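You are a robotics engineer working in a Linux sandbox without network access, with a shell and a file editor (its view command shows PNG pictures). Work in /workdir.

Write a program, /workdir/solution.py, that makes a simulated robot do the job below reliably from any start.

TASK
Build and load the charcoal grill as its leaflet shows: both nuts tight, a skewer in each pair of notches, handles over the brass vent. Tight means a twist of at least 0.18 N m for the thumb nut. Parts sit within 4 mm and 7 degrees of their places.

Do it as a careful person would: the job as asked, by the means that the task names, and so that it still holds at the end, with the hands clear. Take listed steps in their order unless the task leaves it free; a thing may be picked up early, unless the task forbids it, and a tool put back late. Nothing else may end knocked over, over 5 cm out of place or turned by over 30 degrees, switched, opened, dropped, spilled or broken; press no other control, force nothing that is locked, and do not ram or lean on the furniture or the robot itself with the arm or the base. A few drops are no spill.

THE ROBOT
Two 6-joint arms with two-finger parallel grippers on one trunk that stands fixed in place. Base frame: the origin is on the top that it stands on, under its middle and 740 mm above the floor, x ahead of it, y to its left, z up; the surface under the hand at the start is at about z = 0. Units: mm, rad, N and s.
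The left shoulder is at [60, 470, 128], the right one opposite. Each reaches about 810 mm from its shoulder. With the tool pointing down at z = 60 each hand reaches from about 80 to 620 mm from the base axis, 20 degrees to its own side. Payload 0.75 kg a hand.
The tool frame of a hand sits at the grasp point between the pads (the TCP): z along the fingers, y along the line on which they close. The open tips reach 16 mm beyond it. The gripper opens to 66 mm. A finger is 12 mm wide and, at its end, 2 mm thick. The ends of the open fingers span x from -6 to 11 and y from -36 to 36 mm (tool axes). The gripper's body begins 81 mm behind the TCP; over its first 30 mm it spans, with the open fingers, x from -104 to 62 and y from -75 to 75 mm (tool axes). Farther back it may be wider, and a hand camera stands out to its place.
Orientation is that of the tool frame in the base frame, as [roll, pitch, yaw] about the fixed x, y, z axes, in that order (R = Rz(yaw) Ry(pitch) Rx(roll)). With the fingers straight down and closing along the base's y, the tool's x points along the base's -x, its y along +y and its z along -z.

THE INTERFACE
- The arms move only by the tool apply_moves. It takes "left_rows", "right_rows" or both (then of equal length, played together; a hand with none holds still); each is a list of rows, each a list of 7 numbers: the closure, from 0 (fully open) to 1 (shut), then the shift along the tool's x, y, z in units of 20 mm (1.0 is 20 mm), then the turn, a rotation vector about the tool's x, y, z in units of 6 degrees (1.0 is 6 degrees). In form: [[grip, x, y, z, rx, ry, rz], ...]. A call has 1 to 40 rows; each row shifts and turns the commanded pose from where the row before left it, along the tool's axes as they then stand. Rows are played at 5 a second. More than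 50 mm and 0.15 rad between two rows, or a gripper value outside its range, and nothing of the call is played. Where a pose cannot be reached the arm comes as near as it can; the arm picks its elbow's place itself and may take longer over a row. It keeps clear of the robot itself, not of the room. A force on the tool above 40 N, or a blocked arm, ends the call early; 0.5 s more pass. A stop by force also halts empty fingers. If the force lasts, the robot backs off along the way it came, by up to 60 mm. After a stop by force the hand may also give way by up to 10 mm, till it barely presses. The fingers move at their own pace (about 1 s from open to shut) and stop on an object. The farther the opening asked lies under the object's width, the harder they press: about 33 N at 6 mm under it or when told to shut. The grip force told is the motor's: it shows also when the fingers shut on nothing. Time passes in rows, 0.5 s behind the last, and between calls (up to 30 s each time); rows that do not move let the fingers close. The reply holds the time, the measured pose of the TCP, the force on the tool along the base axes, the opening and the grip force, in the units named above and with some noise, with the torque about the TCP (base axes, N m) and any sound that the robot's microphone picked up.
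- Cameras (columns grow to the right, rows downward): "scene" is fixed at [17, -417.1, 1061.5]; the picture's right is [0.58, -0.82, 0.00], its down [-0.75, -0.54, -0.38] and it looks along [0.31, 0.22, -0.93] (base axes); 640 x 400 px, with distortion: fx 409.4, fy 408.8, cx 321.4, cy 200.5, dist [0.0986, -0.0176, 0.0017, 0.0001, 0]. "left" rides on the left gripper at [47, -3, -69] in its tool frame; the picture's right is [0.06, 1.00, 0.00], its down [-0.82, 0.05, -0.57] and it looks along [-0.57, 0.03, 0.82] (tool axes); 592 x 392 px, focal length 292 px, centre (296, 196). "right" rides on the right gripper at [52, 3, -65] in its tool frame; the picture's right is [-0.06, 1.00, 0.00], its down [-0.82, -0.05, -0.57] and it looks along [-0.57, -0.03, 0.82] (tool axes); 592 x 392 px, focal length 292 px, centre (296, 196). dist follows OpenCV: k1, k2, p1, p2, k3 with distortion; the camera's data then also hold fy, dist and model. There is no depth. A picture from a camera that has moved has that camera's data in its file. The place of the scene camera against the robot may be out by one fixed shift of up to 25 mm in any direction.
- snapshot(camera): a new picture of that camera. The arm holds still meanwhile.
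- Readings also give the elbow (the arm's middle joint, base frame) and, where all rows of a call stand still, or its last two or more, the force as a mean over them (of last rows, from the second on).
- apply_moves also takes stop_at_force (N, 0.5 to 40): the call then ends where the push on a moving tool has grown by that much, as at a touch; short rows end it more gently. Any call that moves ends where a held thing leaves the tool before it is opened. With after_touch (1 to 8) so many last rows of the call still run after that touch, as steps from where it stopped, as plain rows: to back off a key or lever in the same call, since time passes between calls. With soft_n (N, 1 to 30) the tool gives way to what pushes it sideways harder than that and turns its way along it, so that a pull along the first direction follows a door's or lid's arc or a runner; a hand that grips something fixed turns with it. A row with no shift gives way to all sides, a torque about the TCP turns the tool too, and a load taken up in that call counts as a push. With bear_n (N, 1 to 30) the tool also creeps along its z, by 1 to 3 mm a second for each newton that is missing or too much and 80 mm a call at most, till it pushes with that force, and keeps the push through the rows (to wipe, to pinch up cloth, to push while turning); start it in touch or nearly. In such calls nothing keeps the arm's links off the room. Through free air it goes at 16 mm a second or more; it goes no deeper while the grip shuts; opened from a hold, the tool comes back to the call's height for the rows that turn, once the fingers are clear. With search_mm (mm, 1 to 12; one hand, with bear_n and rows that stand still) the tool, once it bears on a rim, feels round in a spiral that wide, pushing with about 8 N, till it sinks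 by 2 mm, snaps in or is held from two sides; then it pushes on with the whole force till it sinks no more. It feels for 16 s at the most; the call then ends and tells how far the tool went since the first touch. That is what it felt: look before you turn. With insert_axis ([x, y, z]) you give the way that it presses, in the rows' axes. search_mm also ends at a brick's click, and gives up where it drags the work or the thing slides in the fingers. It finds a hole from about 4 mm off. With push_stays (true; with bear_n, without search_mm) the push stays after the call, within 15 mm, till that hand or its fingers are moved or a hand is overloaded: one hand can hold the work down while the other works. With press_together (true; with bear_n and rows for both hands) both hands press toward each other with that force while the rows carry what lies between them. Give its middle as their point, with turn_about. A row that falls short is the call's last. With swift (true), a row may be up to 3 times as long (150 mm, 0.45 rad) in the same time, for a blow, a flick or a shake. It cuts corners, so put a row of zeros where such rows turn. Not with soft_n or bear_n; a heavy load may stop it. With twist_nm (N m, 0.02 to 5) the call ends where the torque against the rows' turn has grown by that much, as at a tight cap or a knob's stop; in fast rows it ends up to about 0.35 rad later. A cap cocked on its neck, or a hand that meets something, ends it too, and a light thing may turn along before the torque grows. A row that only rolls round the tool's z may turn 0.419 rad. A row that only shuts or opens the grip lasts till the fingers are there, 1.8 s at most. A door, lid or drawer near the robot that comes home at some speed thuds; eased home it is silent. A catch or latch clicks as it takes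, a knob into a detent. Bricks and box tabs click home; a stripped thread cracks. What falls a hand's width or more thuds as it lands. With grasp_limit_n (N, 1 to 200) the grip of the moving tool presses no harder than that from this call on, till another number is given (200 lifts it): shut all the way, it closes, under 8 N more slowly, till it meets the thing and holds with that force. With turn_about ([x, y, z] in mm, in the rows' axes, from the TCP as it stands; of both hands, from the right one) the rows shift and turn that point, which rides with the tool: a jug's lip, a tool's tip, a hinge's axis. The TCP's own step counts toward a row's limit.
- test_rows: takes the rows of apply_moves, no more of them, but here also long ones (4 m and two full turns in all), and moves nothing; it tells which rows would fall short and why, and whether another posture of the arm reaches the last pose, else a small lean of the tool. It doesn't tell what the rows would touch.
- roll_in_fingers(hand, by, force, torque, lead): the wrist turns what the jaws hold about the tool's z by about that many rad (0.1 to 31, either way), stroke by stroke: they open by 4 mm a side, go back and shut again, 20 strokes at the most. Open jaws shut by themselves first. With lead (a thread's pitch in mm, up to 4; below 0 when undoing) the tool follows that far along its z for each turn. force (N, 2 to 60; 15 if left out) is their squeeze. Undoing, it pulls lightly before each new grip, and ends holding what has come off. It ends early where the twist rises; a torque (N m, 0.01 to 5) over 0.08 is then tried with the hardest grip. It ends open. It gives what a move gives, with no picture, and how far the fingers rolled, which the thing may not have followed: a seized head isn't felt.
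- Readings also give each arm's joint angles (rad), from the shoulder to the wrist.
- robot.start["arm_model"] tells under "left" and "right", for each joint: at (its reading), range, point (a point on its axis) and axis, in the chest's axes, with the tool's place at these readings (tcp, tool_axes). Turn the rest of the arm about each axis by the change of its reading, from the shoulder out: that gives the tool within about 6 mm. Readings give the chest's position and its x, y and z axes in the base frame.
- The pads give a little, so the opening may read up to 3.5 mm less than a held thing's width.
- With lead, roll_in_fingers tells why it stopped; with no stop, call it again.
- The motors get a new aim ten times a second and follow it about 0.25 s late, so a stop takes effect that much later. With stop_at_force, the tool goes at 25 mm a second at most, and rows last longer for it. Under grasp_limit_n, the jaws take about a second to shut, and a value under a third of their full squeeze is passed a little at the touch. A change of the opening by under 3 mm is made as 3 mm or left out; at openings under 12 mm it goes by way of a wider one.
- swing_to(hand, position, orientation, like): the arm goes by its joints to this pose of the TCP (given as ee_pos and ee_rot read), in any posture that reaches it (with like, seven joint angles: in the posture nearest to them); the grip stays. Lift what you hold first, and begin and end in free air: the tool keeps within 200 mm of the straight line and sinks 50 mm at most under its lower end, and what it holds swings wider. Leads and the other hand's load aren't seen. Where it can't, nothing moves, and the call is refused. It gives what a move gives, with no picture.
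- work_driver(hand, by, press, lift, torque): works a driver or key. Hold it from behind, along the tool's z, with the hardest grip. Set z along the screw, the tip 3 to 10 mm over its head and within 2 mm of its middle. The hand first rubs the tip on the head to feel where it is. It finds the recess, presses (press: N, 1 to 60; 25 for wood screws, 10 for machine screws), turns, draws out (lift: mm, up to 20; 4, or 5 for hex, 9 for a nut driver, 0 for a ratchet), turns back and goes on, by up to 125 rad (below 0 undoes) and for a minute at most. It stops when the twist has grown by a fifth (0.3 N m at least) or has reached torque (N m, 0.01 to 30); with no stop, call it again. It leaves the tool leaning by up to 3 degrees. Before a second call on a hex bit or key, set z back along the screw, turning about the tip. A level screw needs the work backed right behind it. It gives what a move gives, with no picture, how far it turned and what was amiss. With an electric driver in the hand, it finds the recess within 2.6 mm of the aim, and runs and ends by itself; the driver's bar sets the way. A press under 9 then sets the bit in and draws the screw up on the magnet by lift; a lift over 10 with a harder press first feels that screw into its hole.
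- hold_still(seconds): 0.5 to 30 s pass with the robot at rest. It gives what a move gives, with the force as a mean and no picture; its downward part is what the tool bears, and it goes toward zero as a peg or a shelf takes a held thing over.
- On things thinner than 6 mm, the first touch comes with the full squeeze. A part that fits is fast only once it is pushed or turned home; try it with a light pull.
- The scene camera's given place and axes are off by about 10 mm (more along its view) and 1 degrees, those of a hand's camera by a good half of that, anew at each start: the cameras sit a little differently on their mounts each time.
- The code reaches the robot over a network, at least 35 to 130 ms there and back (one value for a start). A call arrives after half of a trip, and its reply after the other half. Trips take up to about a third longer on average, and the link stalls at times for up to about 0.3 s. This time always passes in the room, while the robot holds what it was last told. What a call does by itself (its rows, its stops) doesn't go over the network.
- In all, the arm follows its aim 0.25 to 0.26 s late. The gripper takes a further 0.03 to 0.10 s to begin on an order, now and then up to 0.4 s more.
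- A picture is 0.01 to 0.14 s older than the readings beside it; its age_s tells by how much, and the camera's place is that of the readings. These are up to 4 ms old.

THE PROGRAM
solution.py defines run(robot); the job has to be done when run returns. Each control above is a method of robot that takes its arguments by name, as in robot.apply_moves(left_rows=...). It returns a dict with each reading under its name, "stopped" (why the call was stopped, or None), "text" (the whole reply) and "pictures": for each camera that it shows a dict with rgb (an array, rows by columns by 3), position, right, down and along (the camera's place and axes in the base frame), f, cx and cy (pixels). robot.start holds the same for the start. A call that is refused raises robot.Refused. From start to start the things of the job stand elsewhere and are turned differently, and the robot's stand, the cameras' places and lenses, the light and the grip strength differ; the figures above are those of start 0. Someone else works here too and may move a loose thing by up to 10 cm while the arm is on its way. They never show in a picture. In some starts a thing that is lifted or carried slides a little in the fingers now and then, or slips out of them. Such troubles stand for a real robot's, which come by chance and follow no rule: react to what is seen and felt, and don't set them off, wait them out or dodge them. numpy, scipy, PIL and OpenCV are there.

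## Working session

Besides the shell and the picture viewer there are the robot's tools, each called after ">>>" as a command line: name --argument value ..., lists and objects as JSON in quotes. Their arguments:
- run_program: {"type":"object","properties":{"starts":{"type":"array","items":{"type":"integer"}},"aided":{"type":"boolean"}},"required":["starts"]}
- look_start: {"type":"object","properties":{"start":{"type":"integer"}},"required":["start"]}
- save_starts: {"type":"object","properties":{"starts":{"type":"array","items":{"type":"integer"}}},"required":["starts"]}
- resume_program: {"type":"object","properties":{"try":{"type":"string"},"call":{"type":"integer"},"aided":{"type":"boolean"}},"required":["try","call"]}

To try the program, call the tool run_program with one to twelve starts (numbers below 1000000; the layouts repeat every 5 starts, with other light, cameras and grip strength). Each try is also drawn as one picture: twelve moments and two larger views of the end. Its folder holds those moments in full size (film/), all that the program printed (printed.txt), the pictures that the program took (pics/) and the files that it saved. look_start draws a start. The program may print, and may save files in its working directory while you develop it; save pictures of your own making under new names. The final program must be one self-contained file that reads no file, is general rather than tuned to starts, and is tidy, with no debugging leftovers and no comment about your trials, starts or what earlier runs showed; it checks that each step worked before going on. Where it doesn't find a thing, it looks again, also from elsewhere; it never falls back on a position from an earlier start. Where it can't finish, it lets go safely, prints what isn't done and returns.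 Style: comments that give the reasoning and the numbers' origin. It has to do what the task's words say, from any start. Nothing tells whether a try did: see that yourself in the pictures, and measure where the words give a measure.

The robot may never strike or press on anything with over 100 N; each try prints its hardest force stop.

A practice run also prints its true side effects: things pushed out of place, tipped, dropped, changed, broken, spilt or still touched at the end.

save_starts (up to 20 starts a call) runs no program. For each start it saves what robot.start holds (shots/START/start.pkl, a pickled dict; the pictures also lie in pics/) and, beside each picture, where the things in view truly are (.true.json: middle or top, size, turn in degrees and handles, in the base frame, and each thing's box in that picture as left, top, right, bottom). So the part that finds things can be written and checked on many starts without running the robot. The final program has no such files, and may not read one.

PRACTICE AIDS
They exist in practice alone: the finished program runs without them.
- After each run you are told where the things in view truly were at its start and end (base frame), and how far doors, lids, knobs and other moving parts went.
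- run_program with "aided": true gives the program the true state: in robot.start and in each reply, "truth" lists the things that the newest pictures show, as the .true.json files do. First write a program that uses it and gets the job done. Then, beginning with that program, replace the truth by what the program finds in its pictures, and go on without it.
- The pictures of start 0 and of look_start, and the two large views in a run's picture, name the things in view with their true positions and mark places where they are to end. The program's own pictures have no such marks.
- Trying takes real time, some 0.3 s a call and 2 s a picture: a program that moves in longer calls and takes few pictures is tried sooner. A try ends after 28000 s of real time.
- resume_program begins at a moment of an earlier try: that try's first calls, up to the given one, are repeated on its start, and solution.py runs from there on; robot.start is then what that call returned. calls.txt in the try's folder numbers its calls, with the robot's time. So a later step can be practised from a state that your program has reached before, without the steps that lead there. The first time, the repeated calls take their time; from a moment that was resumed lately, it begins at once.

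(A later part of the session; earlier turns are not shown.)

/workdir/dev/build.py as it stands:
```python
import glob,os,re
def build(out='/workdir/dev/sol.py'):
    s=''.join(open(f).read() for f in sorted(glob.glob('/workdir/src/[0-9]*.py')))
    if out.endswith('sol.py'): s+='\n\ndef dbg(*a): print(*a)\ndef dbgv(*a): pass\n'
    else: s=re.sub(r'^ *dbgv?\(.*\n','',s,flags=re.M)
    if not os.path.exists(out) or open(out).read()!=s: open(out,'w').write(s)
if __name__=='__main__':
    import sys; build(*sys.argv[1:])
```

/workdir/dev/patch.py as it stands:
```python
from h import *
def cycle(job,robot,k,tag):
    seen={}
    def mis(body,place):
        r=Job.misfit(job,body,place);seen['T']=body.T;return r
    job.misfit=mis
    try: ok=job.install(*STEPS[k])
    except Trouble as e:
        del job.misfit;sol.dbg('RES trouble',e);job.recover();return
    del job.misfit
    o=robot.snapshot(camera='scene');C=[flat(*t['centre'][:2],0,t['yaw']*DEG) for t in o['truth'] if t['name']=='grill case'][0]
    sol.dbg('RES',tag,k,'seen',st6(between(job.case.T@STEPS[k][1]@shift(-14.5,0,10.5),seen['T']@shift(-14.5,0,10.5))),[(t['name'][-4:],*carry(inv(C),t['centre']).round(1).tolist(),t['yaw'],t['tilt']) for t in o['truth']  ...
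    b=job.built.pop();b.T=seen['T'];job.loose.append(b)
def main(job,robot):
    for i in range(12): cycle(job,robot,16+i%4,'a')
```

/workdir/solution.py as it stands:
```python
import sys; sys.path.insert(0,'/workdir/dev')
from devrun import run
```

```bash
cd /workdir && cat src/80_job.py
```

```text
# ---------------------------------------------------------------- the job

# The leaflet's steps: each part and its place in the case's frame, whose -y side has the vent.
STEPS = ([("long brick", flat(54.3 * a, 53.3 * b, FLOOR)) for b in (1, -1) for a in (1, -1)]
         + [("short brick", flat(98 * a, 0, FLOOR, np.pi / 2)) for a in (1, -1)]
         + [("grate", flat(0, 0, HEARTH))]
         + [("log", flat(x, 0, HEARTH + 8, np.pi / 2)) for x in (55, -55, 0)]
         + [("clamp", flat((STUD_X - 15.5) * a, 0, CLAMP_TOP - 15, a * np.pi / 2)) for a in (1, -1)]
         + [("nut", flat(STUD_X * a, 0, CLAMP_TOP + THREAD)) for a in (1, -1)]
         + [("rest", flat(0, PIN_Y * b, CLAMP_TOP)) for b in (1, -1)]
         + [("skewer", flat(x, 0, CLAMP_TOP + 3, np.pi / 2)) for x in NOTCHES])

# How a part goes in: the turns in which it looks alike, the height over its seat from which it
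# is led with care, the height down to which it feels its way, how far the aim goes on past the
# seat, how far above the seat the part may stop, and the opening that lets it go.
Fitting = collections.namedtuple("Fitting", "turns entry feel_to press slack opening")
FITTINGS = {
    "long brick": Fitting((0, 180), HEARTH + 4 - FLOOR, None, 1.5, 4, 28),
    "short brick": Fitting((0, 180), HEARTH + 4 - FLOOR, None, 1.5, 4, 28),
    "grate": Fitting((0, 180), 54, None, 1.5, 4, 48),
    "log": Fitting((0, 180), 46, None, -4, 11, 35),  # let go early: fingers on its ribs would drag the grate
    "clamp": Fitting((0,), 13.5, 5, 1.5, 4, 65),  # it meets its stud 12.7 mm above its seat
    "nut": Fitting(range(0, 360, 30), 4, None, 1.5, 2, 36),
    "rest": Fitting((0, 180), 13, 5, 1.5, 4, 24),  # it meets the clamps' pins 12 mm above its seat
    "skewer": Fitting((0,), 10, None, -4, 8, 18),  # pressed down, it would see-saw on the near rest
}

# Rests lie on the clamps' pins and skewers in the rests' notches: those points, in their own parts' frames.
BEARINGS = {"rest": ("clamp", [(x, 15.5, 15) for x in (-PIN_Y, PIN_Y)]),
            "skewer": ("rest", [(x, 0, 12) for x in NOTCHES])}

# Where a part is tried when it catches: a sunflower spiral with about 1.2 mm between neighbours,
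# since a clamp has 1 mm of play on its stud.
TRIALS = [(0, 0)] + [0.65 * np.sqrt(k + 1) * turn(z=2.4 * k)[:2, 0] for k in range(1, 20)]

ASKEW = 4
Track = collections.namedtuple("Track", "over near lead_in seat finish")


def rolled(kind, T, *degrees):
    """A part's poses when turned about its long axis by these angles, either way."""
    middle = shift(*SHAPES[kind].centre)
    return [T @ middle @ turn(x=way * angle * DEG) @ inv(middle) for angle in degrees for way in (1, -1)]


def tracks(kind, place):
    """For each way round that the part may lie, its poses on the way in, in the case's frame."""
    a, b = np.sign(place[:2, 3])
    seats, found = [place @ turn(z=angle * DEG) for angle in FITTINGS[kind].turns], []
    if kind == "skewer":
        # Let go askew, it slides down opposite flanks of its two notches, which keep it from rolling.
        seats = [place @ turn(z=way * ASKEW * DEG) for way in (1, -1)]
    for seat in seats:
        entry = shift(z=FITTINGS[kind].entry) @ seat
        near, rise, lead_in = shift(z=10) @ entry, shift(z=17), [shift(z=2.5) @ entry]
        if kind == "long brick":
            # It comes down over the hearth and goes sideways to the wall. Two in a row have
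            # only 3 mm of play, so it bears lightly on the case's end all the way.
            near, rise = shift(-4 * a, -22 * b) @ entry, shift(z=60)
            lead_in = [shift(2.5 * a, y * b) @ entry for y in (-22, -8, 1)]
            seat = shift(x=1.5 * a) @ seat
        elif kind == "short brick":
            # It comes down askew; turning square then pushes the long bricks out to the walls.
            near, rise = shift(x=-40 * a) @ entry @ turn(z=40 * DEG), shift(z=60)
            lead_in = [shift(x=-40 * a) @ entry, entry]
        elif kind == "clamp":
            rise = shift(-45 * a, 0, 19)  # from there the camera sees the stud beside it
        elif kind == "skewer":
            lead_in = [entry, shift(z=-FITTINGS[kind].press) @ seat]
        # A nut is turned by a sixth of a turn, bearing down, so that it bites before it is let go.
        finish = [seat @ flat(0, 0, -2.5, -by) for by in np.linspace(0.1, 1, 7) if kind == "nut"]
        found.append(Track(rise @ near, near, lead_in, seat, finish))
    return found


class Job(Bench):
    """Builds and loads the grill."""

    def __init__(self, robot):
        super().__init__(robot)
        self.case = None
        self.placed = None  # the part that is in its place but not yet found good

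    def begin(self):
        """Finds the kit and takes the case as the frame of the work, with the brass vent on its -y side."""
        views = self.survey()
        if "case" in self.missing:
            raise Trouble("the case was not found")
        case = next(b for b in self.loose if b.kind == "case")
        plate = np.array([(x, -66.5, z) for x in range(-36, 37, 6) for z in (26, 47)])
        for tried in range(8):
            if tried > 1:  # the survey showed it on neither side
                views = views + self.look_at(self.right, carry(case.T, plate.mean(0)), -case.T[:3, 1])
            dbg(' vent', tried, tints(colours(views, self.scene, case, plate))["brass"].sum())
            if tints(colours(views, self.scene, case, plate))["brass"].sum() > 8:
                self.case = case
                self.loose.remove(case)
                self.built.append(case)
                return
            case.T = case.T @ turn(z=np.pi)
        raise Trouble("the vent was not seen")

    def grill(self):
        """Case, bricks and clamps as one body, and the rest of the scene."""
        firm = [b for b in self.built if b.kind in ("case", "long brick", "short brick", "clamp")]
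        shape = Shape([carry(inv(self.case.T) @ b.T, solid) for b in firm for solid in b.shape.solids], 4)
        return Body("case", self.case.T, shape=shape), [b for b in self.scene if b not in firm]

    def grill_has_moved(self, view, place):
        grill, others = self.grill()
        share = refit([view], others, grill, RESTING)
        dbg(' sight', between(self.case.T @ place, grill.T @ place) * [1, 1, 1, 57, 57, 57], support([view], others, grill))
        return (len(view.visible(grill, others)) > 40
                and (share < 0.45 or norm(((grill.T - self.case.T) @ place)[:2, 3]) > 2.5))

    def look_at_grill(self):
        return [view for side in (1, -1)
                for view in self.look_at(self.right, carry(self.case.T, (0, 0, 80)), side * self.case.T[:3, 0])]

    def locate_grill(self, views):
        """Measures the grill anew from two sides: it stands loose and may have been nudged or moved."""
        grill, others = self.grill()
        guesses = []
        for _ in range(3):
            views, grill.T = views + self.look_at_grill(), self.case.T
            share = refit(views, others, grill, RESTING, guesses)
            dbg(' grill', between(self.case.T, grill.T) * [1, 1, 1, 57, 57, 57], share)
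            if share > 0.5:
                change = between(self.case.T, grill.T)
                if norm(change[:2]) + STUD_X * abs(change[5]) < 1.5:
                    change *= 0.4  # so small a change is mostly noise
                move = self.case.T @ step(change) @ inv(self.case.T)
                for body in self.built + [self.placed] * bool(self.placed):
                    body.T = move @ body.T
                return views
            area = np.repeat(self.case.T[:2, 3], 2) + (-270, 270, -270, 270)
            guesses = [T @ turn(z=np.pi * (T[:3, 0] @ self.case.T[:3, 0] < 0))
                       for _, T in Survey(views, [], area).candidates("case", grill.shape, np.eye(4), 4)]
        raise Trouble("the grill is not to be seen")

    def room_to_build(self, body, track, grip):
        """The right arm's least leeway on the track with this grip; far below 0 if the hand would touch something."""
        arm, fitting = self.right, FITTINGS[body.kind]
        poses = [track.near, *track.lead_in, shift(z=max(0, -fitting.press)) @ track.seat]
        leeway = min(arm.leeway(arm.joints_for(self.case.T @ T @ grip)) for T in poses + track.finish[::3])
        free = leeway > -8 and self.fits(arm, body, self.case.T @ poses[-1], grip, fitting.opening - 4, -1)
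        return leeway if free else leeway - 100

    def grips_for(self, body, place):
        """The best grips with which the right hand can build the part in."""
        found, ways_in = [], tracks(body.kind, place)
        for grip in grips(body.kind):
            if grip.awkwardness > min([FAIR] + [best.awkwardness + 1.7 for best in found[:1]]):
                break
            if any(self.room_to_build(body, track, grip.T) > 2 for track in ways_in):
                found.append(grip)
        return found

    def fetch(self, kind, place):
        """Gets a part of this kind into the right hand, if need be by way of a better spot."""
        for _ in range(10):
            if kind in self.missing:
                self.search(kind)
            # One that lies amiss on the grill has to be put right; else the nearest to the right arm is best.
            parts = sorted((b for b in self.loose if b.kind == kind), key=lambda b: norm(b.T[:2, 3] - (60, -300)))
            parts = [b for b in parts if b.T[2, 3] > FLOOR - 4 and norm((b.T - self.case.T)[:2, 3]) < 140] or parts
            for body in (b for b in parts if not b.toppled):
                wanted = self.grips_for(body, place)
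                for _ in range(3):
                    grip = next(self.ways_to_take(self.right, body, body.T, wanted), None)
                    if grip:
                        return self.take(self.right, body, grip)
                    if not self.relocate(body, wanted):
                        break
            if not any(self.free_up(body) for body in parts):
                break
        raise Trouble(f"no hand gets a grip on the {kind}")

    def free_up(self, body):
        """Sets a toppled part upright, or else moves a neighbour out of its way; False if neither can be done."""
        remedy = {"long brick": self.stand_up, "short brick": self.stand_up,
                  "rest": self.roll_up, "nut": self.turn_over}.get(body.kind)
        if body.toppled and remedy and remedy(body):
            self.lose(body)
            return True
        gaps = {b: gap(b.shape, b.T, body.with_room) for b in self.loose
                if b is not body and not b.toppled and b.kind != "skewer"}  # food stays on its tray
        return any(self.relocate(b, grips(b.kind)[:12]) for b in sorted(gaps, key=gaps.get) if gaps[b] < 20)

    def lined_up(self, place, bearer, points):
        """The place, moved onto the line through the two bearings that belong to it."""
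        near, far = sorted((min(carry(inv(self.case.T @ place) @ b.T, points), key=lambda p: abs(p[1]))
                            for b in self.built if b.kind == bearer), key=lambda p: p[0])
        dbg(' pins', near, far)
        return place @ flat(*(near + far)[:2] * (0.25, 0.5), 0, np.arctan2(*(far - near)[1::-1]))

    def put_in(self, place):
        """Leads the part in the right hand into its place and lets go."""
        arm, body = self.right, self.right.held
        fitting, correction = FITTINGS[body.kind], np.eye(4)

        def tool_for(T):
            return self.case.T @ correction @ T @ inv(arm.hold)

        track = max(tracks(body.kind, place), key=lambda t: (min(8, self.room_to_build(body, t, inv(arm.hold))),
                                                             -abs(arm.joints_for(tool_for(t.seat))[5])))
        self.travel(arm, self.raised(arm, tool_for(track.over), 0))
        if self.grill_has_moved(self.measure_hold(arm), place):
            self.locate_grill([])
            self.travel(arm, self.raised(arm, tool_for(track.over), 0))
        if body.kind == "clamp":
            # Seen from nearly the same posture, the stud shares the arm's remaining error.
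            case, others = Body("case", self.case.T), [b for b in self.scene if b is not self.case]
            fit([arm.look()], others, {case: np.r_[2, 2, FIXED[2:]]}, slack=FIXED)
            correction = inv(self.case.T) @ case.T
            dbg(' stud', correction[:3, 3] @ place[:3, :3])
        arm.glide(tool_for(track.near), learn=True)
        view = self.measure_hold(arm)
        if body.kind == "skewer":
            # The rests have lengthwise play, so they are measured in the same picture as the skewer.
            fit([view], self.scene, {b: np.r_[2, FIXED[1:]] for b in self.built if b.kind == "rest"}, slack=FIXED)
            dbgv(view, self.things, 'rests')
        if body.kind in BEARINGS:
            correction = self.lined_up(place, *BEARINGS[body.kind]) @ inv(place)
        for T in track.lead_in:
            if "brick" not in body.kind:
                arm.settle(tool_for(T))
            elif arm.glide(tool_for(T), pace=6) > 8:
                raise Trouble(f"the {body.kind} meets something on its way in")
        goal = self.case.T @ correction @ track.seat
        dbg(' led in', between(goal, body.T))
        self.lower_into(arm, goal, fitting)
        self.placed = body
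        if track.finish:
            arm.glide(*map(tool_for, track.finish))
        self.let_go(arm, fitting.opening)
        body.T = goal

    def lower_into(self, arm, goal, fitting):
        """Lowers the held part into its seat; where it catches, lifts it and tries a little aside."""
        above = fitting.entry
        for x, y in TRIALS:
            spot = goal @ shift(x, y)
            if x or y:
                free = shift(z=min(above + 1, fitting.entry) + 2.5) @ spot @ inv(arm.hold)
                arm.glide(shift(z=6) @ arm.tool, shift(z=10) @ free)
                arm.settle(free)
            if fitting.feel_to is None or arm.feel_down(arm.held.T[2, 3] - goal[2, 3] - fitting.feel_to):
                self.lower(arm, spot, fitting.press)
            above = arm.held.T[2, 3] - goal[2, 3]
            dbg(' lowered', round(x, 1), round(y, 1), above, between(goal, arm.held.T), arm.opening)
            if above < fitting.slack:
                # The hand is down, but the part may have stayed behind, sliding in the fingers.
                self.measure_hold(arm)
                off = between(goal, arm.held.T)
                if off[2] < max(fitting.slack, 4) and norm(off[3:5]) < 8 * DEG:
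                    return
        raise Trouble(f"the {arm.held.kind} does not go in")

    def misfit(self, body, place):
        """How far a part has come to rest off its place, in multiples of the 4 mm and 7 degrees allowed."""
        views = [self.right.look()]
        for _ in range(2):
            views = self.locate_grill(views)
            goal = min((self.case.T @ place @ turn(z=t * DEG) for t in FITTINGS[body.kind].turns),
                       key=lambda T: norm(between(T, body.T)[3:]))
            middle = shift(*body.shape.centre)
            rolls = rolled(body.kind, goal, *{"skewer": (34, 56, 79), "log": (16,)}.get(body.kind, ()))
            share = refit(views, self.scene, body, TUMBLED, rolls + beside(goal, 6))
            off = between(goal @ middle, body.T @ middle)
            dbg(' placed', body.kind, off * [1, 1, 1, 57, 57, 57], share)
            dbgv(views[-3:], self.things, 'placed')
            # A skewer turns freely on its rod, and a log's roll is measured only to about 6 degrees.
            off[3] *= {"skewer": 0, "log": 7 / (7 + 6)}.get(body.kind, 1)
            if body.kind == "long brick":
                off[0] *= 2  # it has to leave room for its neighbour
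            misfit = max(norm(off[:3]) / 4, norm(off[3:]) / (7 * DEG)) if share > 0.5 else np.inf
            if misfit < 0.8:
                break
        return misfit, goal

    def install(self, kind, place):
        """Does one step of the leaflet and checks it."""
        if not self.placed:
            self.fetch(kind, place)
            self.put_in(place)
        body = self.placed
        if kind == "nut":
            misfit, goal = 0 if self.tighten(self.right, body) else np.inf, body.T
        else:
            misfit, goal = self.misfit(body, place)
        self.placed = None
        if misfit == np.inf:
            self.lose(body)
        elif misfit > 1 and kind == "log":
            # Wedged against a rib, it would keep its roll in the fingers; the table lays it flat again.
            self.relocate(body, self.grips_for(body, place))
        if misfit > 2 or misfit > 1 and any(self.ways_to_take(self.right, body, body.T, self.grips_for(body, place))):
            raise Trouble(f"the {kind} does not sit in its place")
        if misfit > 1:
            print(f"A {kind} sits a little off its place, where the fingers can't get at it.")
        body.T = goal
        self.loose.remove(body)
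        self.built.append(body)

    def tighten(self, arm, nut):
        """Screws a started nut down till it lies on its clamp and has twice borne the full twist.

        Returns False if the nut is not on its stud.
        """
        borne, spread = 0, np.array([2, 2, 3, 1e-3, 1e-3, 1e-3])
        for _ in range(20):
            views = [arm.look()]
            if refit(views, self.scene, nut, spread) < 0.5:
                nut.T = self.case.T @ shift(np.sign((inv(self.case.T) @ nut.T)[0, 3]) * STUD_X, 0, nut.T[2, 3])
                views = self.locate_grill(views)
                if refit(views, self.scene, nut, spread) < 0.5:
                    return False
            height = nut.T[2, 3] - CLAMP_TOP
            dbg(' nut', (inv(self.case.T) @ nut.T)[:3, 3], height, borne, support(views, self.scene, nut))
            dbgv(views[0], self.things, 'nut')
            if borne > 1 and height < THREAD / 2:
                # The nut drags its clamp round by a few degrees, and with it the pins for the rests.
                clamp = min((b for b in self.built if b.kind == "clamp"), key=lambda b: norm((b.T - nut.T)[:3, 3]))
                dbg(' clamp', (before := clamp.T)[:3, 3])
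                refit(self.locate_grill(views), self.scene, clamp, RESTING / 10)
                dbg(' clamp', between(before, clamp.T) * [1, 1, 1, 57, 57, 57])
                return True
            # The wrist's axis goes through the nut, as upright as the elbow's room allows.
            upright = shift(*nut.T[:3, 3] + (0, 0, 2)) @ DOWN @ shift(z=-16)
            T = self.raised(arm, upright @ turn(z=-arm.joints_for(upright)[5]), 0)
            # The open fingertips circle at 24 mm. Were they to touch the clamp, they would drag it round.
            floor = CLAMP_TOP + 17 + 24 * norm(T[:2, 2])
            T[2, 3] = max(T[2, 3], CLAMP_TOP + 20, floor + 1)
            arm.set_fingers(40)
            self.travel(arm, self.raised(arm, T, 20))
            arm.settle(T)
            arm.set_fingers(40)  # eases the arm, which would else sink as soon as the wrist turns
            if borne or self.run_down(arm, nut, floor):
                arm.spin(-1)
                borne = borne + 1 if arm.twist() else 0
            arm.glide(self.raised(arm, arm.tool @ turn(z=-arm.q[5] / 2), 25))
        raise Trouble("a nut does not get tight")

    @staticmethod
    def run_down(arm, nut, floor):
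        """Turns the nut by up to three full strokes of the wrist; True if it begins to resist."""
        start = arm.tool
        for _ in range(3):
            arm.spin(-2.7)
            arm.set_fingers(0)
            resists = arm.spin(2.7, PITCH, twist_nm=0.12)
            dbg('  stroke', arm.q[5], arm.opening, (arm.tool - nut.T)[:3, 3], bool(resists), arm.tool[2, 3] - CLAMP_TOP)
            nut.T = shift(z=-PITCH * (arm.q[5] + 2.7) / (2 * np.pi)) @ nut.T
            arm.set_fingers(40)
            # A hand that has crept off the stud's axis would drag the loose case along.
            if resists or norm((arm.tool - start)[:2, 3]) > 2 or arm.tool[2, 3] < floor:
                break
        return bool(resists)

    # ---- coping with trouble

    def recover(self):
        """Gets both hands empty and clear, and finds again what has fallen."""
        for arm in (self.right, self.left):
            arm.wait(1)
            body = arm.held
            if body and not arm.lost_hold and body is not self.placed:
                self.lift_clear(arm)
                self.put_aside(arm)
                continue
            arm.held = None
            arm.set_fingers(min(arm.opening + 12, 66) if arm.closure == 1 else arm.opening)
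            self.lift_clear(arm)
            if body and body is not self.placed:
                self.lose(body)

    def attempt(self, action, *arguments):
        """Tries an action till it works, recovering after each trouble; False if it never does."""
        for tried in range(8):
            try:
                if tried:
                    self.recover()
                action(*arguments)
                return True
            except (Trouble, self.right.robot.Refused) as trouble:
                dbg('TROUBLE', trouble, self)
                print(f"Trouble: {trouble}.")
        return False

    def withdraw(self):
        self.recover()
        self.park(self.right)
        self.park(self.left)


def run(robot):
    job, steps = Job(robot), list(STEPS)
    if job.attempt(job.begin):
        while steps and job.attempt(job.install, *steps[0]):
            steps.pop(0)
    job.attempt(job.withdraw)
    print("Not done: " + ", ".join(kind for kind, _ in steps) if steps else "The grill is built and loaded.")
```

```bash
cd /workdir && mkdir -p wedge && cp src/80_job.py wedge/80_job.py && cp dev/patch.py wedge/patch.py && cp src_bak8/80_job.py src/ && : > dev/patch.py && python dev/build.py /workdir/solution.py && cmp solution.py dev/final_078.py && grep -c dbg solution.py; awk 'length>120' solution.py | wc -l; wc -l solution.py; df -h /workdir | tail -1
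```

```text
0
0
2005 solution.py
/dev/vda        252G   12G   70G  15% /
```

>>> run_program --starts '[100,101,102,103,104,105,106,107,108,109]'

```text
start 100: the program ran to its end; ended at 2161 s after 1027 calls; force stops 0; side effects: none; picture: runs/080_start100/film.png
truly, at the start (base frame, mm): grill case middle [248.0, -140.0, 53.0], turned -90.0 degrees; long firebrick middle [273.0, 31.0, 39.0], turned 4.0 degrees; long firebrick middle [275.0, 89.0, 39.0], turned -18.0 degrees; long firebrick middle [412.0, 37.0, 39.0], turned -14.0 degrees; long firebrick middle [407.0, 101.0, 39.0], turned -6.0 degrees; short firebrick middle [211.0, 144.0, 39.0], turned 6.0 degrees; short firebrick middle [367.0, 154.0, 39.0], turned -2.0 degrees; fire grate middle [491.0, -469.0, 9.0], turned -76.0 degrees; charcoal log middle [483.0, -41.0, 13.0], turned 0.0 degrees; charcoal log middle [383.0, -89.0, 13.0], turned -1.0 degrees; charcoal log middle [482.0, -241.0, 13.0], turned 0.0 degrees; brick clamp middle [262.0, 220.0, 14.0], turned -80.0 degrees; brick clamp middle [425.0, 244.0, 14.0], turned -118.0 degrees; skewer rest middle [339.0, -194.0, 10.0], turned -91.0 degrees; skewer rest middle [437.0, -115.0, 10.0], turned -94.0 degrees; tuna skewer middle [254.0, -392.0, 15.0], turned -65.0 degrees
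truly, at the end (base frame, mm): grill case middle [247.0, -140.0, 53.0], turned -90.0 degrees; long firebrick middle [300.0, -195.0, 55.0], turned 90.0 degrees; long firebrick middle [301.0, -86.0, 55.0], turned -90.0 degrees; long firebrick middle [194.0, -194.0, 55.0], turned -90.0 degrees; long firebrick middle [194.0, -86.0, 55.0], turned -90.0 degrees; short firebrick middle [247.0, -238.0, 55.0], turned 180.0 degrees; short firebrick middle [247.0, -43.0, 55.0], turned 0.0 degrees; charcoal log middle [247.0, -141.0, 60.0], turned -90.0 degrees; charcoal log middle [246.0, -194.0, 60.0], turned -91.0 degrees; charcoal log middle [247.0, -86.0, 60.0], turned -89.0 degrees; brick clamp middle [246.0, -249.0, 95.0], turned -90.0 degrees; brick clamp middle [247.0, -31.0, 96.0], turned 90.0 degrees; skewer rest middle [301.0, -140.0, 107.0], turned -90.0 degrees; skewer rest middle [193.0, -141.0, 107.0], turned -90.0 degrees; tuna skewer middle [233.0, -77.0, 110.0], turned -90.0 degrees; tuna skewer middle [234.0, -120.0, 110.0], turned -90.0 degrees
Trouble: a log was not where it had been.
The grill is built and loaded.

start 101: the program ran to its end; ended at 2137 s after 1017 calls; force stops 0; side effects: none; picture: runs/080_start101/film.png
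truly, at the start (base frame, mm): grill case middle [286.0, -145.0, 53.0], turned -78.0 degrees; long firebrick middle [182.0, 18.0, 39.0], turned 6.0 degrees; long firebrick middle [187.0, 81.0, 39.0], turned -29.0 degrees; long firebrick middle [460.0, 85.0, 39.0], turned -5.0 degrees; long firebrick middle [365.0, 133.0, 39.0], turned 1.0 degrees; short firebrick middle [159.0, 186.0, 39.0], turned 18.0 degrees; short firebrick middle [437.0, 221.0, 39.0], turned -21.0 degrees; fire grate middle [527.0, -399.0, 9.0], turned -82.0 degrees; charcoal log middle [496.0, 6.0, 13.0], turned 5.0 degrees; charcoal log middle [504.0, -94.0, 13.0], turned 5.0 degrees; charcoal log middle [515.0, -245.0, 13.0], turned 20.0 degrees; brick clamp middle [172.0, 288.0, 14.0], turned -65.0 degrees; brick clamp middle [382.0, 326.0, 14.0], turned -87.0 degrees; skewer rest middle [401.0, -82.0, 10.0], turned -79.0 degrees; skewer rest middle [458.0, -57.0, 10.0], turned -88.0 degrees; tuna skewer middle [350.0, -379.0, 15.0], turned -85.0 degrees
truly, at the end (base frame, mm): grill case middle [286.0, -145.0, 53.0], turned -78.0 degrees; long firebrick middle [349.0, -187.0, 55.0], turned 102.0 degrees; long firebrick middle [327.0, -81.0, 55.0], turned -78.0 degrees; long firebrick middle [223.0, -103.0, 55.0], turned 102.0 degrees; long firebrick middle [245.0, -209.0, 55.0], turned 102.0 degrees; short firebrick middle [305.0, -241.0, 55.0], turned 12.0 degrees; short firebrick middle [266.0, -50.0, 55.0], turned -168.0 degrees; fire grate middle [285.0, -145.0, 49.0], turned -78.0 degrees; charcoal log middle [287.0, -144.0, 60.0], turned 102.0 degrees; charcoal log middle [274.0, -93.0, 60.0], turned -78.0 degrees; charcoal log middle [296.0, -198.0, 60.0], turned -76.0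 degrees; brick clamp middle [308.0, -252.0, 95.0], turned -78.0 degrees; brick clamp middle [264.0, -37.0, 95.0], turned 102.0 degrees; skewer rest middle [339.0, -134.0, 107.0], turned -78.0 degrees; skewer rest middle [233.0, -156.0, 107.0], turned -78.0 degrees; tuna skewer middle [258.0, -87.0, 110.0], turned -78.0 degrees
Trouble: a long brick slipped out of the fingers.
Trouble: a clamp slipped out of the fingers.
The grill is built and loaded.

start 102: the program ran to its end; ended at 2124 s after 1025 calls; force stops 0; side effects: none; picture: runs/080_start102/film.png
truly, at the start (base frame, mm): grill case middle [270.0, -140.0, 53.0], turned -98.0 degrees; long firebrick middle [256.0, 42.0, 39.0], turned 2.0 degrees; long firebrick middle [233.0, 103.0, 39.0], turned -13.0 degrees; long firebrick middle [447.0, 46.0, 39.0], turned 1.0 degrees; long firebrick middle [407.0, 100.0, 39.0], turned -6.0 degrees; short firebrick middle [231.0, 153.0, 39.0], turned -11.0 degrees; short firebrick middle [346.0, 173.0, 39.0], turned -23.0 degrees; fire grate middle [459.0, -471.0, 9.0], turned -86.0 degrees; charcoal log middle [497.0, -20.0, 13.0], turned 13.0 degrees; charcoal log middle [484.0, -153.0, 13.0], turned 9.0 degrees; charcoal log middle [489.0, -242.0, 13.0], turned -12.0 degrees; brick clamp middle [194.0, 246.0, 14.0], turned -117.0 degrees; brick clamp middle [589.0, 129.0, 14.0], turned -58.0 degrees; skewer rest middle [382.0, -159.0, 10.0], turned -97.0 degrees; skewer rest middle [437.0, -166.0, 10.0], turned -90.0 degrees; tuna skewer middle [276.0, -363.0, 15.0], turned -89.0 degrees
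truly, at the end (base frame, mm): grill case middle [269.0, -140.0, 53.0], turned -98.0 degrees; long firebrick middle [314.0, -200.0, 55.0], turned 82.0 degrees; long firebrick middle [330.0, -93.0, 55.0], turned -98.0 degrees; long firebrick middle [209.0, -186.0, 55.0], turned 82.0 degrees; long firebrick middle [224.0, -79.0, 55.0], turned -98.0 degrees; short firebrick middle [256.0, -237.0, 55.0], turned 172.0 degrees; fire grate middle [270.0, -140.0, 49.0], turned -98.0 degrees; charcoal log middle [269.0, -141.0, 60.0], turned 82.0 degrees; charcoal log middle [277.0, -85.0, 60.0], turned -98.0 degrees; charcoal log middle [261.0, -194.0, 60.0], turned -98.0 degrees; brick clamp middle [254.0, -248.0, 95.0], turned -97.0 degrees; brick clamp middle [285.0, -30.0, 95.0], turned 82.0 degrees; skewer rest middle [323.0, -147.0, 107.0], turned -98.0 degrees; skewer rest middle [216.0, -133.0, 107.0], turned -98.0 degrees; tuna skewer middle [265.0, -75.0, 110.0], turned -98.0 degrees; tuna skewer middle [258.0, -116.0, 110.0], turned -98.0 degrees
Trouble: a grate was not where it had been.
Trouble: a clamp was not where it had been.
The grill is built and loaded.

start 103: the program ran to its end; ended at 2331 s after 892 calls; force stops 0; side effects: none; picture: runs/080_start103/film.png
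truly, at the start (base frame, mm): grill case middle [259.0, -138.0, 53.0], turned -72.0 degrees; long firebrick middle [181.0, 43.0, 39.0], turned -3.0 degrees; long firebrick middle [207.0, 135.0, 39.0], turned -1.0 degrees; long firebrick middle [419.0, 71.0, 39.0], turned 5.0 degrees; long firebrick middle [367.0, 128.0, 39.0], turned 7.0 degrees; short firebrick middle [281.0, 189.0, 39.0], turned -3.0 degrees; short firebrick middle [393.0, 193.0, 39.0], turned 5.0 degrees; fire grate middle [533.0, -399.0, 9.0], turned -97.0 degrees; charcoal log middle [492.0, -8.0, 13.0], turned 1.0 degrees; charcoal log middle [495.0, -95.0, 13.0], turned 5.0 degrees; charcoal log middle [507.0, -181.0, 13.0], turned 9.0 degrees; brick clamp middle [273.0, 251.0, 14.0], turned -81.0 degrees; brick clamp middle [457.0, 278.0, 14.0], turned -108.0 degrees; skewer rest middle [382.0, -73.0, 10.0], turned -85.0 degrees; skewer rest middle [448.0, -96.0, 10.0], turned -80.0 degrees; tuna skewer middle [347.0, -354.0, 15.0], turned -101.0 degrees
truly, at the end (base frame, mm): grill case middle [259.0, -138.0, 53.0], turned -72.0 degrees; long firebrick middle [184.0, 92.0, 9.0], turned -3.0 degrees; long firebrick middle [327.0, -172.0, 55.0], turned 109.0 degrees; long firebrick middle [293.0, -70.0, 55.0], turned 108.0 degrees; long firebrick middle [225.0, -204.0, 55.0], turned 108.0 degrees; short firebrick middle [281.0, 189.0, 39.0], turned -3.0 degrees; short firebrick middle [393.0, 193.0, 39.0], turned 5.0 degrees; fire grate middle [533.0, -399.0, 9.0], turned -97.0 degrees; charcoal log middle [492.0, -8.0, 13.0], turned 1.0 degrees; charcoal log middle [495.0, -95.0, 13.0], turned 5.0 degrees; charcoal log middle [507.0, -181.0, 13.0], turned 9.0 degrees; brick clamp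 middle [273.0, 251.0, 14.0], turned -81.0 degrees; skewer rest middle [382.0, -73.0, 10.0], turned -85.0 degrees; skewer rest middle [448.0, -96.0, 10.0], turned -80.0 degrees; tuna skewer middle [347.0, -354.0, 15.0], turned -101.0 degrees; tuna skewer middle [338.0, -399.0, 15.0], turned -101.0 degrees
Trouble: a long brick was not where it had been.
Trouble: a long brick was not where it had been.
Trouble: no hand gets a grip on the long brick.
Trouble: no hand gets a grip on the long brick.
Trouble: no hand gets a grip on the long brick.
Trouble: no hand gets a grip on the long brick.
Trouble: no hand gets a grip on the long brick.
Trouble: no hand gets a grip on the long brick.
Trouble: no hand gets a grip on the long brick.
Trouble: a long brick was not where it had been.
Not done: long brick, short brick, short brick, grate, log, log, log, clamp, clamp, nut, nut, rest, rest, skewer, skewer, skewer, skewer

start 104: the program ran to its end; ended at 2129 s after 1012 calls; force stops 0; side effects: none; picture: runs/080_start104/film.png
truly, at the start (base frame, mm): grill case middle [271.0, -159.0, 53.0], turned -98.0 degrees; long firebrick middle [287.0, 47.0, 39.0], turned -21.0 degrees; long firebrick middle [170.0, 137.0, 39.0], turned -10.0 degrees; long firebrick middle [423.0, 56.0, 39.0], turned 1.0 degrees; long firebrick middle [419.0, 111.0, 39.0], turned -6.0 degrees; short firebrick middle [306.0, 122.0, 39.0], turned -12.0 degrees; short firebrick middle [483.0, 150.0, 39.0], turned -2.0 degrees; fire grate middle [509.0, -459.0, 9.0], turned -58.0 degrees; charcoal log middle [491.0, -27.0, 13.0], turned 10.0 degrees; charcoal log middle [492.0, -137.0, 13.0], turned -2.0 degrees; charcoal log middle [486.0, -267.0, 13.0], turned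 -9.0 degrees; brick clamp middle [306.0, 261.0, 14.0], turned -108.0 degrees; brick clamp middle [522.0, 247.0, 14.0], turned -108.0 degrees; skewer rest middle [399.0, -93.0, 10.0], turned -89.0 degrees; skewer rest middle [440.0, -94.0, 10.0], turned -91.0 degrees; tuna skewer middle [299.0, -405.0, 15.0], turned -92.0 degrees
truly, at the end (base frame, mm): grill case middle [270.0, -158.0, 53.0], turned -99.0 degrees; long firebrick middle [315.0, -220.0, 55.0], turned -99.0 degrees; long firebrick middle [331.0, -112.0, 55.0], turned -99.0 degrees; long firebrick middle [210.0, -203.0, 55.0], turned 81.0 degrees; long firebrick middle [226.0, -97.0, 55.0], turned -99.0 degrees; short firebrick middle [257.0, -254.0, 55.0], turned 171.0 degrees; short firebrick middle [285.0, -62.0, 55.0], turned -9.0 degrees; fire grate middle [271.0, -158.0, 49.0], turned 81.0 degrees; charcoal log middle [272.0, -158.0, 60.0], turned 81.0 degrees; charcoal log middle [279.0, -103.0, 60.0], turned -99.0 degrees; charcoal log middle [263.0, -212.0, 60.0], turned -99.0 degrees; brick clamp middle [253.0, -265.0, 95.0], turned -99.0 degrees; brick clamp middle [287.0, -50.0, 95.0], turned 81.0 degrees; skewer rest middle [324.0, -166.0, 107.0], turned -99.0 degrees; skewer rest middle [217.0, -150.0, 107.0], turned -99.0 degrees; tuna skewer middle [265.0, -93.0, 110.0], turned -99.0 degrees
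The grill is built and loaded.

start 105: the program ran to its end; ended at 2044 s after 991 calls; force stops 0; side effects: none; picture: runs/080_start105/film.png
truly, at the start (base frame, mm): grill case middle [248.0, -140.0, 53.0], turned -90.0 degrees; long firebrick middle [273.0, 31.0, 39.0], turned 4.0 degrees; long firebrick middle [275.0, 89.0, 39.0], turned -18.0 degrees; long firebrick middle [412.0, 37.0, 39.0], turned -14.0 degrees; long firebrick middle [407.0, 101.0, 39.0], turned -6.0 degrees; short firebrick middle [211.0, 144.0, 39.0], turned 6.0 degrees; short firebrick middle [367.0, 154.0, 39.0], turned -2.0 degrees; fire grate middle [491.0, -469.0, 9.0], turned -76.0 degrees; charcoal log middle [483.0, -41.0, 13.0], turned 0.0 degrees; charcoal log middle [383.0, -89.0, 13.0], turned -1.0 degrees; charcoal log middle [482.0, -241.0, 13.0], turned 0.0 degrees; brick clamp middle [262.0, 220.0, 14.0], turned -80.0 degrees; brick clamp middle [425.0, 244.0, 14.0], turned -118.0 degrees; skewer rest middle [339.0, -194.0, 10.0], turned -91.0 degrees; skewer rest middle [437.0, -115.0, 10.0], turned -94.0 degrees; tuna skewer middle [254.0, -392.0, 15.0], turned -65.0 degrees
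truly, at the end (base frame, mm): grill case middle [248.0, -140.0, 53.0], turned -90.0 degrees; long firebrick middle [301.0, -194.0, 55.0], turned 90.0 degrees; long firebrick middle [301.0, -86.0, 55.0], turned -90.0 degrees; long firebrick middle [195.0, -194.0, 55.0], turned -90.0 degrees; long firebrick middle [195.0, -87.0, 55.0], turned -90.0 degrees; short firebrick middle [248.0, -238.0, 55.0], turned -179.0 degrees; short firebrick middle [247.0, -43.0, 55.0], turned 0.0 degrees; fire grate middle [248.0, -140.0, 49.0], turned -90.0 degrees; charcoal log middle [248.0, -139.0, 60.0], turned -88.0 degrees; charcoal log middle [248.0, -194.0, 60.0], turned -90.0 degrees; charcoal log middle [248.0, -85.0, 60.0], turned -89.0 degrees; brick clamp middle [249.0, -249.0, 95.0], turned -90.0 degrees; brick clamp middle [247.0, -30.0, 95.0], turned 90.0 degrees; skewer rest middle [301.0, -139.0, 107.0], turned -90.0 degrees; skewer rest middle [194.0, -139.0, 107.0], turned -90.0 degrees; tuna skewer middle [233.0, -75.0, 110.0], turned -89.0 degrees
Trouble: a clamp was not where it had been.
The grill is built and loaded.

start 106: the program ran to its end; ended at 2175 s after 1053 calls; force stops 0; side effects: none; picture: runs/080_start106/film.png
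truly, at the start (base frame, mm): grill case middle [286.0, -145.0, 53.0], turned -78.0 degrees; long firebrick middle [182.0, 18.0, 39.0], turned 6.0 degrees; long firebrick middle [187.0, 81.0, 39.0], turned -29.0 degrees; long firebrick middle [460.0, 85.0, 39.0], turned -5.0 degrees; long firebrick middle [365.0, 133.0, 39.0], turned 1.0 degrees; short firebrick middle [159.0, 186.0, 39.0], turned 18.0 degrees; short firebrick middle [437.0, 221.0, 39.0], turned -21.0 degrees; fire grate middle [527.0, -400.0, 9.0], turned -82.0 degrees; charcoal log middle [496.0, 6.0, 13.0], turned 5.0 degrees; charcoal log middle [504.0, -94.0, 13.0], turned 5.0 degrees; charcoal log middle [515.0, -245.0, 13.0], turned 20.0 degrees; brick clamp middle [172.0, 288.0, 14.0], turned -65.0 degrees; brick clamp middle [382.0, 326.0, 14.0], turned -87.0 degrees; skewer rest middle [401.0, -82.0, 10.0], turned -79.0 degrees; skewer rest middle [458.0, -57.0, 10.0], turned -88.0 degrees; tuna skewer middle [350.0, -379.0, 15.0], turned -85.0 degrees
truly, at the end (base frame, mm): grill case middle [286.0, -145.0, 53.0], turned -78.0 degrees; long firebrick middle [349.0, -187.0, 55.0], turned 102.0 degrees; long firebrick middle [327.0, -81.0, 55.0], turned -78.0 degrees; long firebrick middle [222.0, -103.0, 55.0], turned -78.0 degrees; long firebrick middle [245.0, -209.0, 55.0], turned 102.0 degrees; short firebrick middle [305.0, -241.0, 55.0], turned 12.0 degrees; short firebrick middle [267.0, -49.0, 55.0], turned -168.0 degrees; fire grate middle [285.0, -146.0, 49.0], turned -78.0 degrees; charcoal log middle [287.0, -145.0, 60.0], turned 103.0 degrees; charcoal log middle [275.0, -91.0, 60.0], turned -78.0 degrees; charcoal log middle [298.0, -198.0, 60.0], turned -80.0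 degrees; brick clamp middle [309.0, -252.0, 95.0], turned -78.0 degrees; brick clamp middle [264.0, -38.0, 95.0], turned 102.0 degrees; skewer rest middle [339.0, -133.0, 107.0], turned -78.0 degrees; skewer rest middle [234.0, -156.0, 107.0], turned -78.0 degrees; tuna skewer middle [259.0, -86.0, 110.0], turned -78.0 degrees
Trouble: a log was not where it had been.
Trouble: a clamp was not where it had been.
The grill is built and loaded.

start 107: the program ran to its end; ended at 2076 s after 1019 calls; force stops 0; side effects: none; picture: runs/080_start107/film.png
truly, at the start (base frame, mm): grill case middle [270.0, -140.0, 53.0], turned -98.0 degrees; long firebrick middle [256.0, 42.0, 39.0], turned 2.0 degrees; long firebrick middle [233.0, 103.0, 39.0], turned -13.0 degrees; long firebrick middle [447.0, 46.0, 39.0], turned 1.0 degrees; long firebrick middle [407.0, 100.0, 39.0], turned -6.0 degrees; short firebrick middle [231.0, 153.0, 39.0], turned -11.0 degrees; short firebrick middle [346.0, 173.0, 39.0], turned -23.0 degrees; fire grate middle [459.0, -471.0, 9.0], turned -86.0 degrees; charcoal log middle [497.0, -20.0, 13.0], turned 13.0 degrees; charcoal log middle [484.0, -153.0, 13.0], turned 9.0 degrees; charcoal log middle [489.0, -242.0, 13.0], turned -12.0 degrees; brick clamp middle [194.0, 246.0, 14.0], turned -117.0 degrees; brick clamp middle [589.0, 129.0, 14.0], turned -58.0 degrees; skewer rest middle [382.0, -159.0, 10.0], turned -97.0 degrees; skewer rest middle [437.0, -166.0, 10.0], turned -90.0 degrees; tuna skewer middle [276.0, -363.0, 15.0], turned -89.0 degrees
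truly, at the end (base frame, mm): grill case middle [270.0, -140.0, 53.0], turned -98.0 degrees; long firebrick middle [315.0, -200.0, 55.0], turned 82.0 degrees; long firebrick middle [210.0, -186.0, 55.0], turned -98.0 degrees; long firebrick middle [330.0, -93.0, 55.0], turned 82.0 degrees; long firebrick middle [225.0, -79.0, 55.0], turned -98.0 degrees; short firebrick middle [257.0, -236.0, 55.0], turned 172.0 degrees; fire grate middle [270.0, -139.0, 49.0], turned -98.0 degrees; charcoal log middle [269.0, -140.0, 60.0], turned 82.0 degrees; charcoal log middle [277.0, -85.0, 60.0], turned -99.0 degrees; charcoal log middle [262.0, -194.0, 60.0], turned -98.0 degrees; brick clamp middle [255.0, -249.0, 95.0], turned -98.0 degrees; brick clamp middle [285.0, -31.0, 95.0], turned 82.0 degrees; skewer rest middle [323.0, -148.0, 107.0], turned -98.0 degrees; skewer rest middle [216.0, -132.0, 107.0], turned -98.0 degrees; tuna skewer middle [265.0, -76.0, 110.0], turned -98.0 degrees; tuna skewer middle [259.0, -118.0, 110.0], turned -98.0 degrees
Trouble: a long brick was not where it had been.
Trouble: a long brick slipped out of the fingers.
The grill is built and loaded.

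start 108: the program ran to its end; ended at 1959 s after 969 calls; force stops 0; side effects: none; picture: runs/080_start108/film.png
truly, at the start (base frame, mm): grill case middle [259.0, -138.0, 53.0], turned -72.0 degrees; long firebrick middle [181.0, 43.0, 39.0], turned -3.0 degrees; long firebrick middle [207.0, 135.0, 39.0], turned -1.0 degrees; long firebrick middle [419.0, 71.0, 39.0], turned 5.0 degrees; long firebrick middle [367.0, 128.0, 39.0], turned 7.0 degrees; short firebrick middle [281.0, 189.0, 39.0], turned -3.0 degrees; short firebrick middle [393.0, 193.0, 39.0], turned 5.0 degrees; fire grate middle [533.0, -399.0, 9.0], turned -97.0 degrees; charcoal log middle [492.0, -8.0, 13.0], turned 1.0 degrees; charcoal log middle [495.0, -95.0, 13.0], turned 5.0 degrees; charcoal log middle [507.0, -181.0, 13.0], turned 9.0 degrees; brick clamp middle [273.0, 251.0, 14.0], turned -81.0 degrees; brick clamp middle [457.0, 278.0, 14.0], turned -108.0 degrees; skewer rest middle [382.0, -73.0, 10.0], turned -85.0 degrees; skewer rest middle [448.0, -96.0, 10.0], turned -80.0 degrees; tuna skewer middle [347.0, -354.0, 15.0], turned -101.0 degrees
truly, at the end (base frame, mm): grill case middle [259.0, -138.0, 53.0], turned -72.0 degrees; long firebrick middle [327.0, -172.0, 55.0], turned -72.0 degrees; long firebrick middle [292.0, -70.0, 55.0], turned -72.0 degrees; long firebrick middle [226.0, -206.0, 55.0], turned 108.0 degrees; long firebrick middle [192.0, -103.0, 55.0], turned 108.0 degrees; short firebrick middle [291.0, -231.0, 55.0], turned -162.0 degrees; short firebrick middle [228.0, -46.0, 55.0], turned 19.0 degrees; fire grate middle [258.0, -138.0, 49.0], turned 109.0 degrees; charcoal log middle [260.0, -137.0, 60.0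], turned 109.0 degrees; charcoal log middle [241.0, -86.0, 60.0], turned -71.0 degrees; charcoal log middle [278.0, -190.0, 60.0], turned -71.0 degrees; brick clamp middle [294.0, -243.0, 95.0], turned -72.0 degrees; brick clamp middle [225.0, -34.0, 95.0], turned 108.0 degrees; skewer rest middle [209.0, -154.0, 107.0], turned -72.0 degrees; skewer rest middle [311.0, -121.0, 107.0], turned -72.0 degrees; tuna skewer middle [224.0, -84.0, 110.0], turned -71.0 degrees
Trouble: a rest was not where it had been.
The grill is built and loaded.

start 109: the program ran to its end; ended at 2212 s after 1024 calls; force stops 0; side effects: none; picture: runs/080_start109/film.png
truly, at the start (base frame, mm): grill case middle [271.0, -159.0, 53.0], turned -98.0 degrees; long firebrick middle [287.0, 47.0, 39.0], turned -21.0 degrees; long firebrick middle [170.0, 137.0, 39.0], turned -10.0 degrees; long firebrick middle [423.0, 56.0, 39.0], turned 1.0 degrees; long firebrick middle [419.0, 111.0, 39.0], turned -6.0 degrees; short firebrick middle [306.0, 122.0, 39.0], turned -12.0 degrees; short firebrick middle [483.0, 150.0, 39.0], turned -2.0 degrees; fire grate middle [509.0, -459.0, 9.0], turned -58.0 degrees; charcoal log middle [491.0, -27.0, 13.0], turned 10.0 degrees; charcoal log middle [492.0, -137.0, 13.0], turned -2.0 degrees; charcoal log middle [486.0, -267.0, 13.0], turned -9.0 degrees; brick clamp middle [306.0, 261.0, 14.0], turned -108.0 degrees; brick clamp middle [522.0, 247.0, 14.0], turned -108.0 degrees; skewer rest middle [399.0, -93.0, 10.0], turned -89.0 degrees; skewer rest middle [440.0, -94.0, 10.0], turned -91.0 degrees; tuna skewer middle [299.0, -405.0, 15.0], turned -92.0 degrees
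truly, at the end (base frame, mm): grill case middle [271.0, -159.0, 53.0], turned -98.0 degrees; long firebrick middle [315.0, -219.0, 55.0], turned -98.0 degrees; long firebrick middle [332.0, -113.0, 55.0], turned -98.0 degrees; long firebrick middle [211.0, -205.0, 55.0], turned 82.0 degrees; long firebrick middle [227.0, -98.0, 55.0], turned -98.0 degrees; short firebrick middle [257.0, -255.0, 55.0], turned 172.0 degrees; short firebrick middle [286.0, -62.0, 55.0], turned 172.0 degrees; fire grate middle [271.0, -159.0, 49.0], turned 82.0 degrees; charcoal log middle [271.0, -159.0, 60.0], turned 82.0 degrees; charcoal log middle [279.0, -105.0, 60.0], turned -98.0 degrees; charcoal log middle [266.0, -213.0, 60.0], turned -99.0 degrees; brick clamp middle [256.0, -267.0, 95.0], turned -98.0 degrees; brick clamp middle [287.0, -51.0, 95.0], turned 82.0 degrees; skewer rest middle [326.0, -166.0, 107.0], turned -98.0 degrees; skewer rest middle [219.0, -151.0, 107.0], turned -98.0 degrees; tuna skewer middle [266.0, -94.0, 110.0], turned -98.0 degrees
Trouble: the long brick meets something on its way in.
The grill is built and loaded.
```

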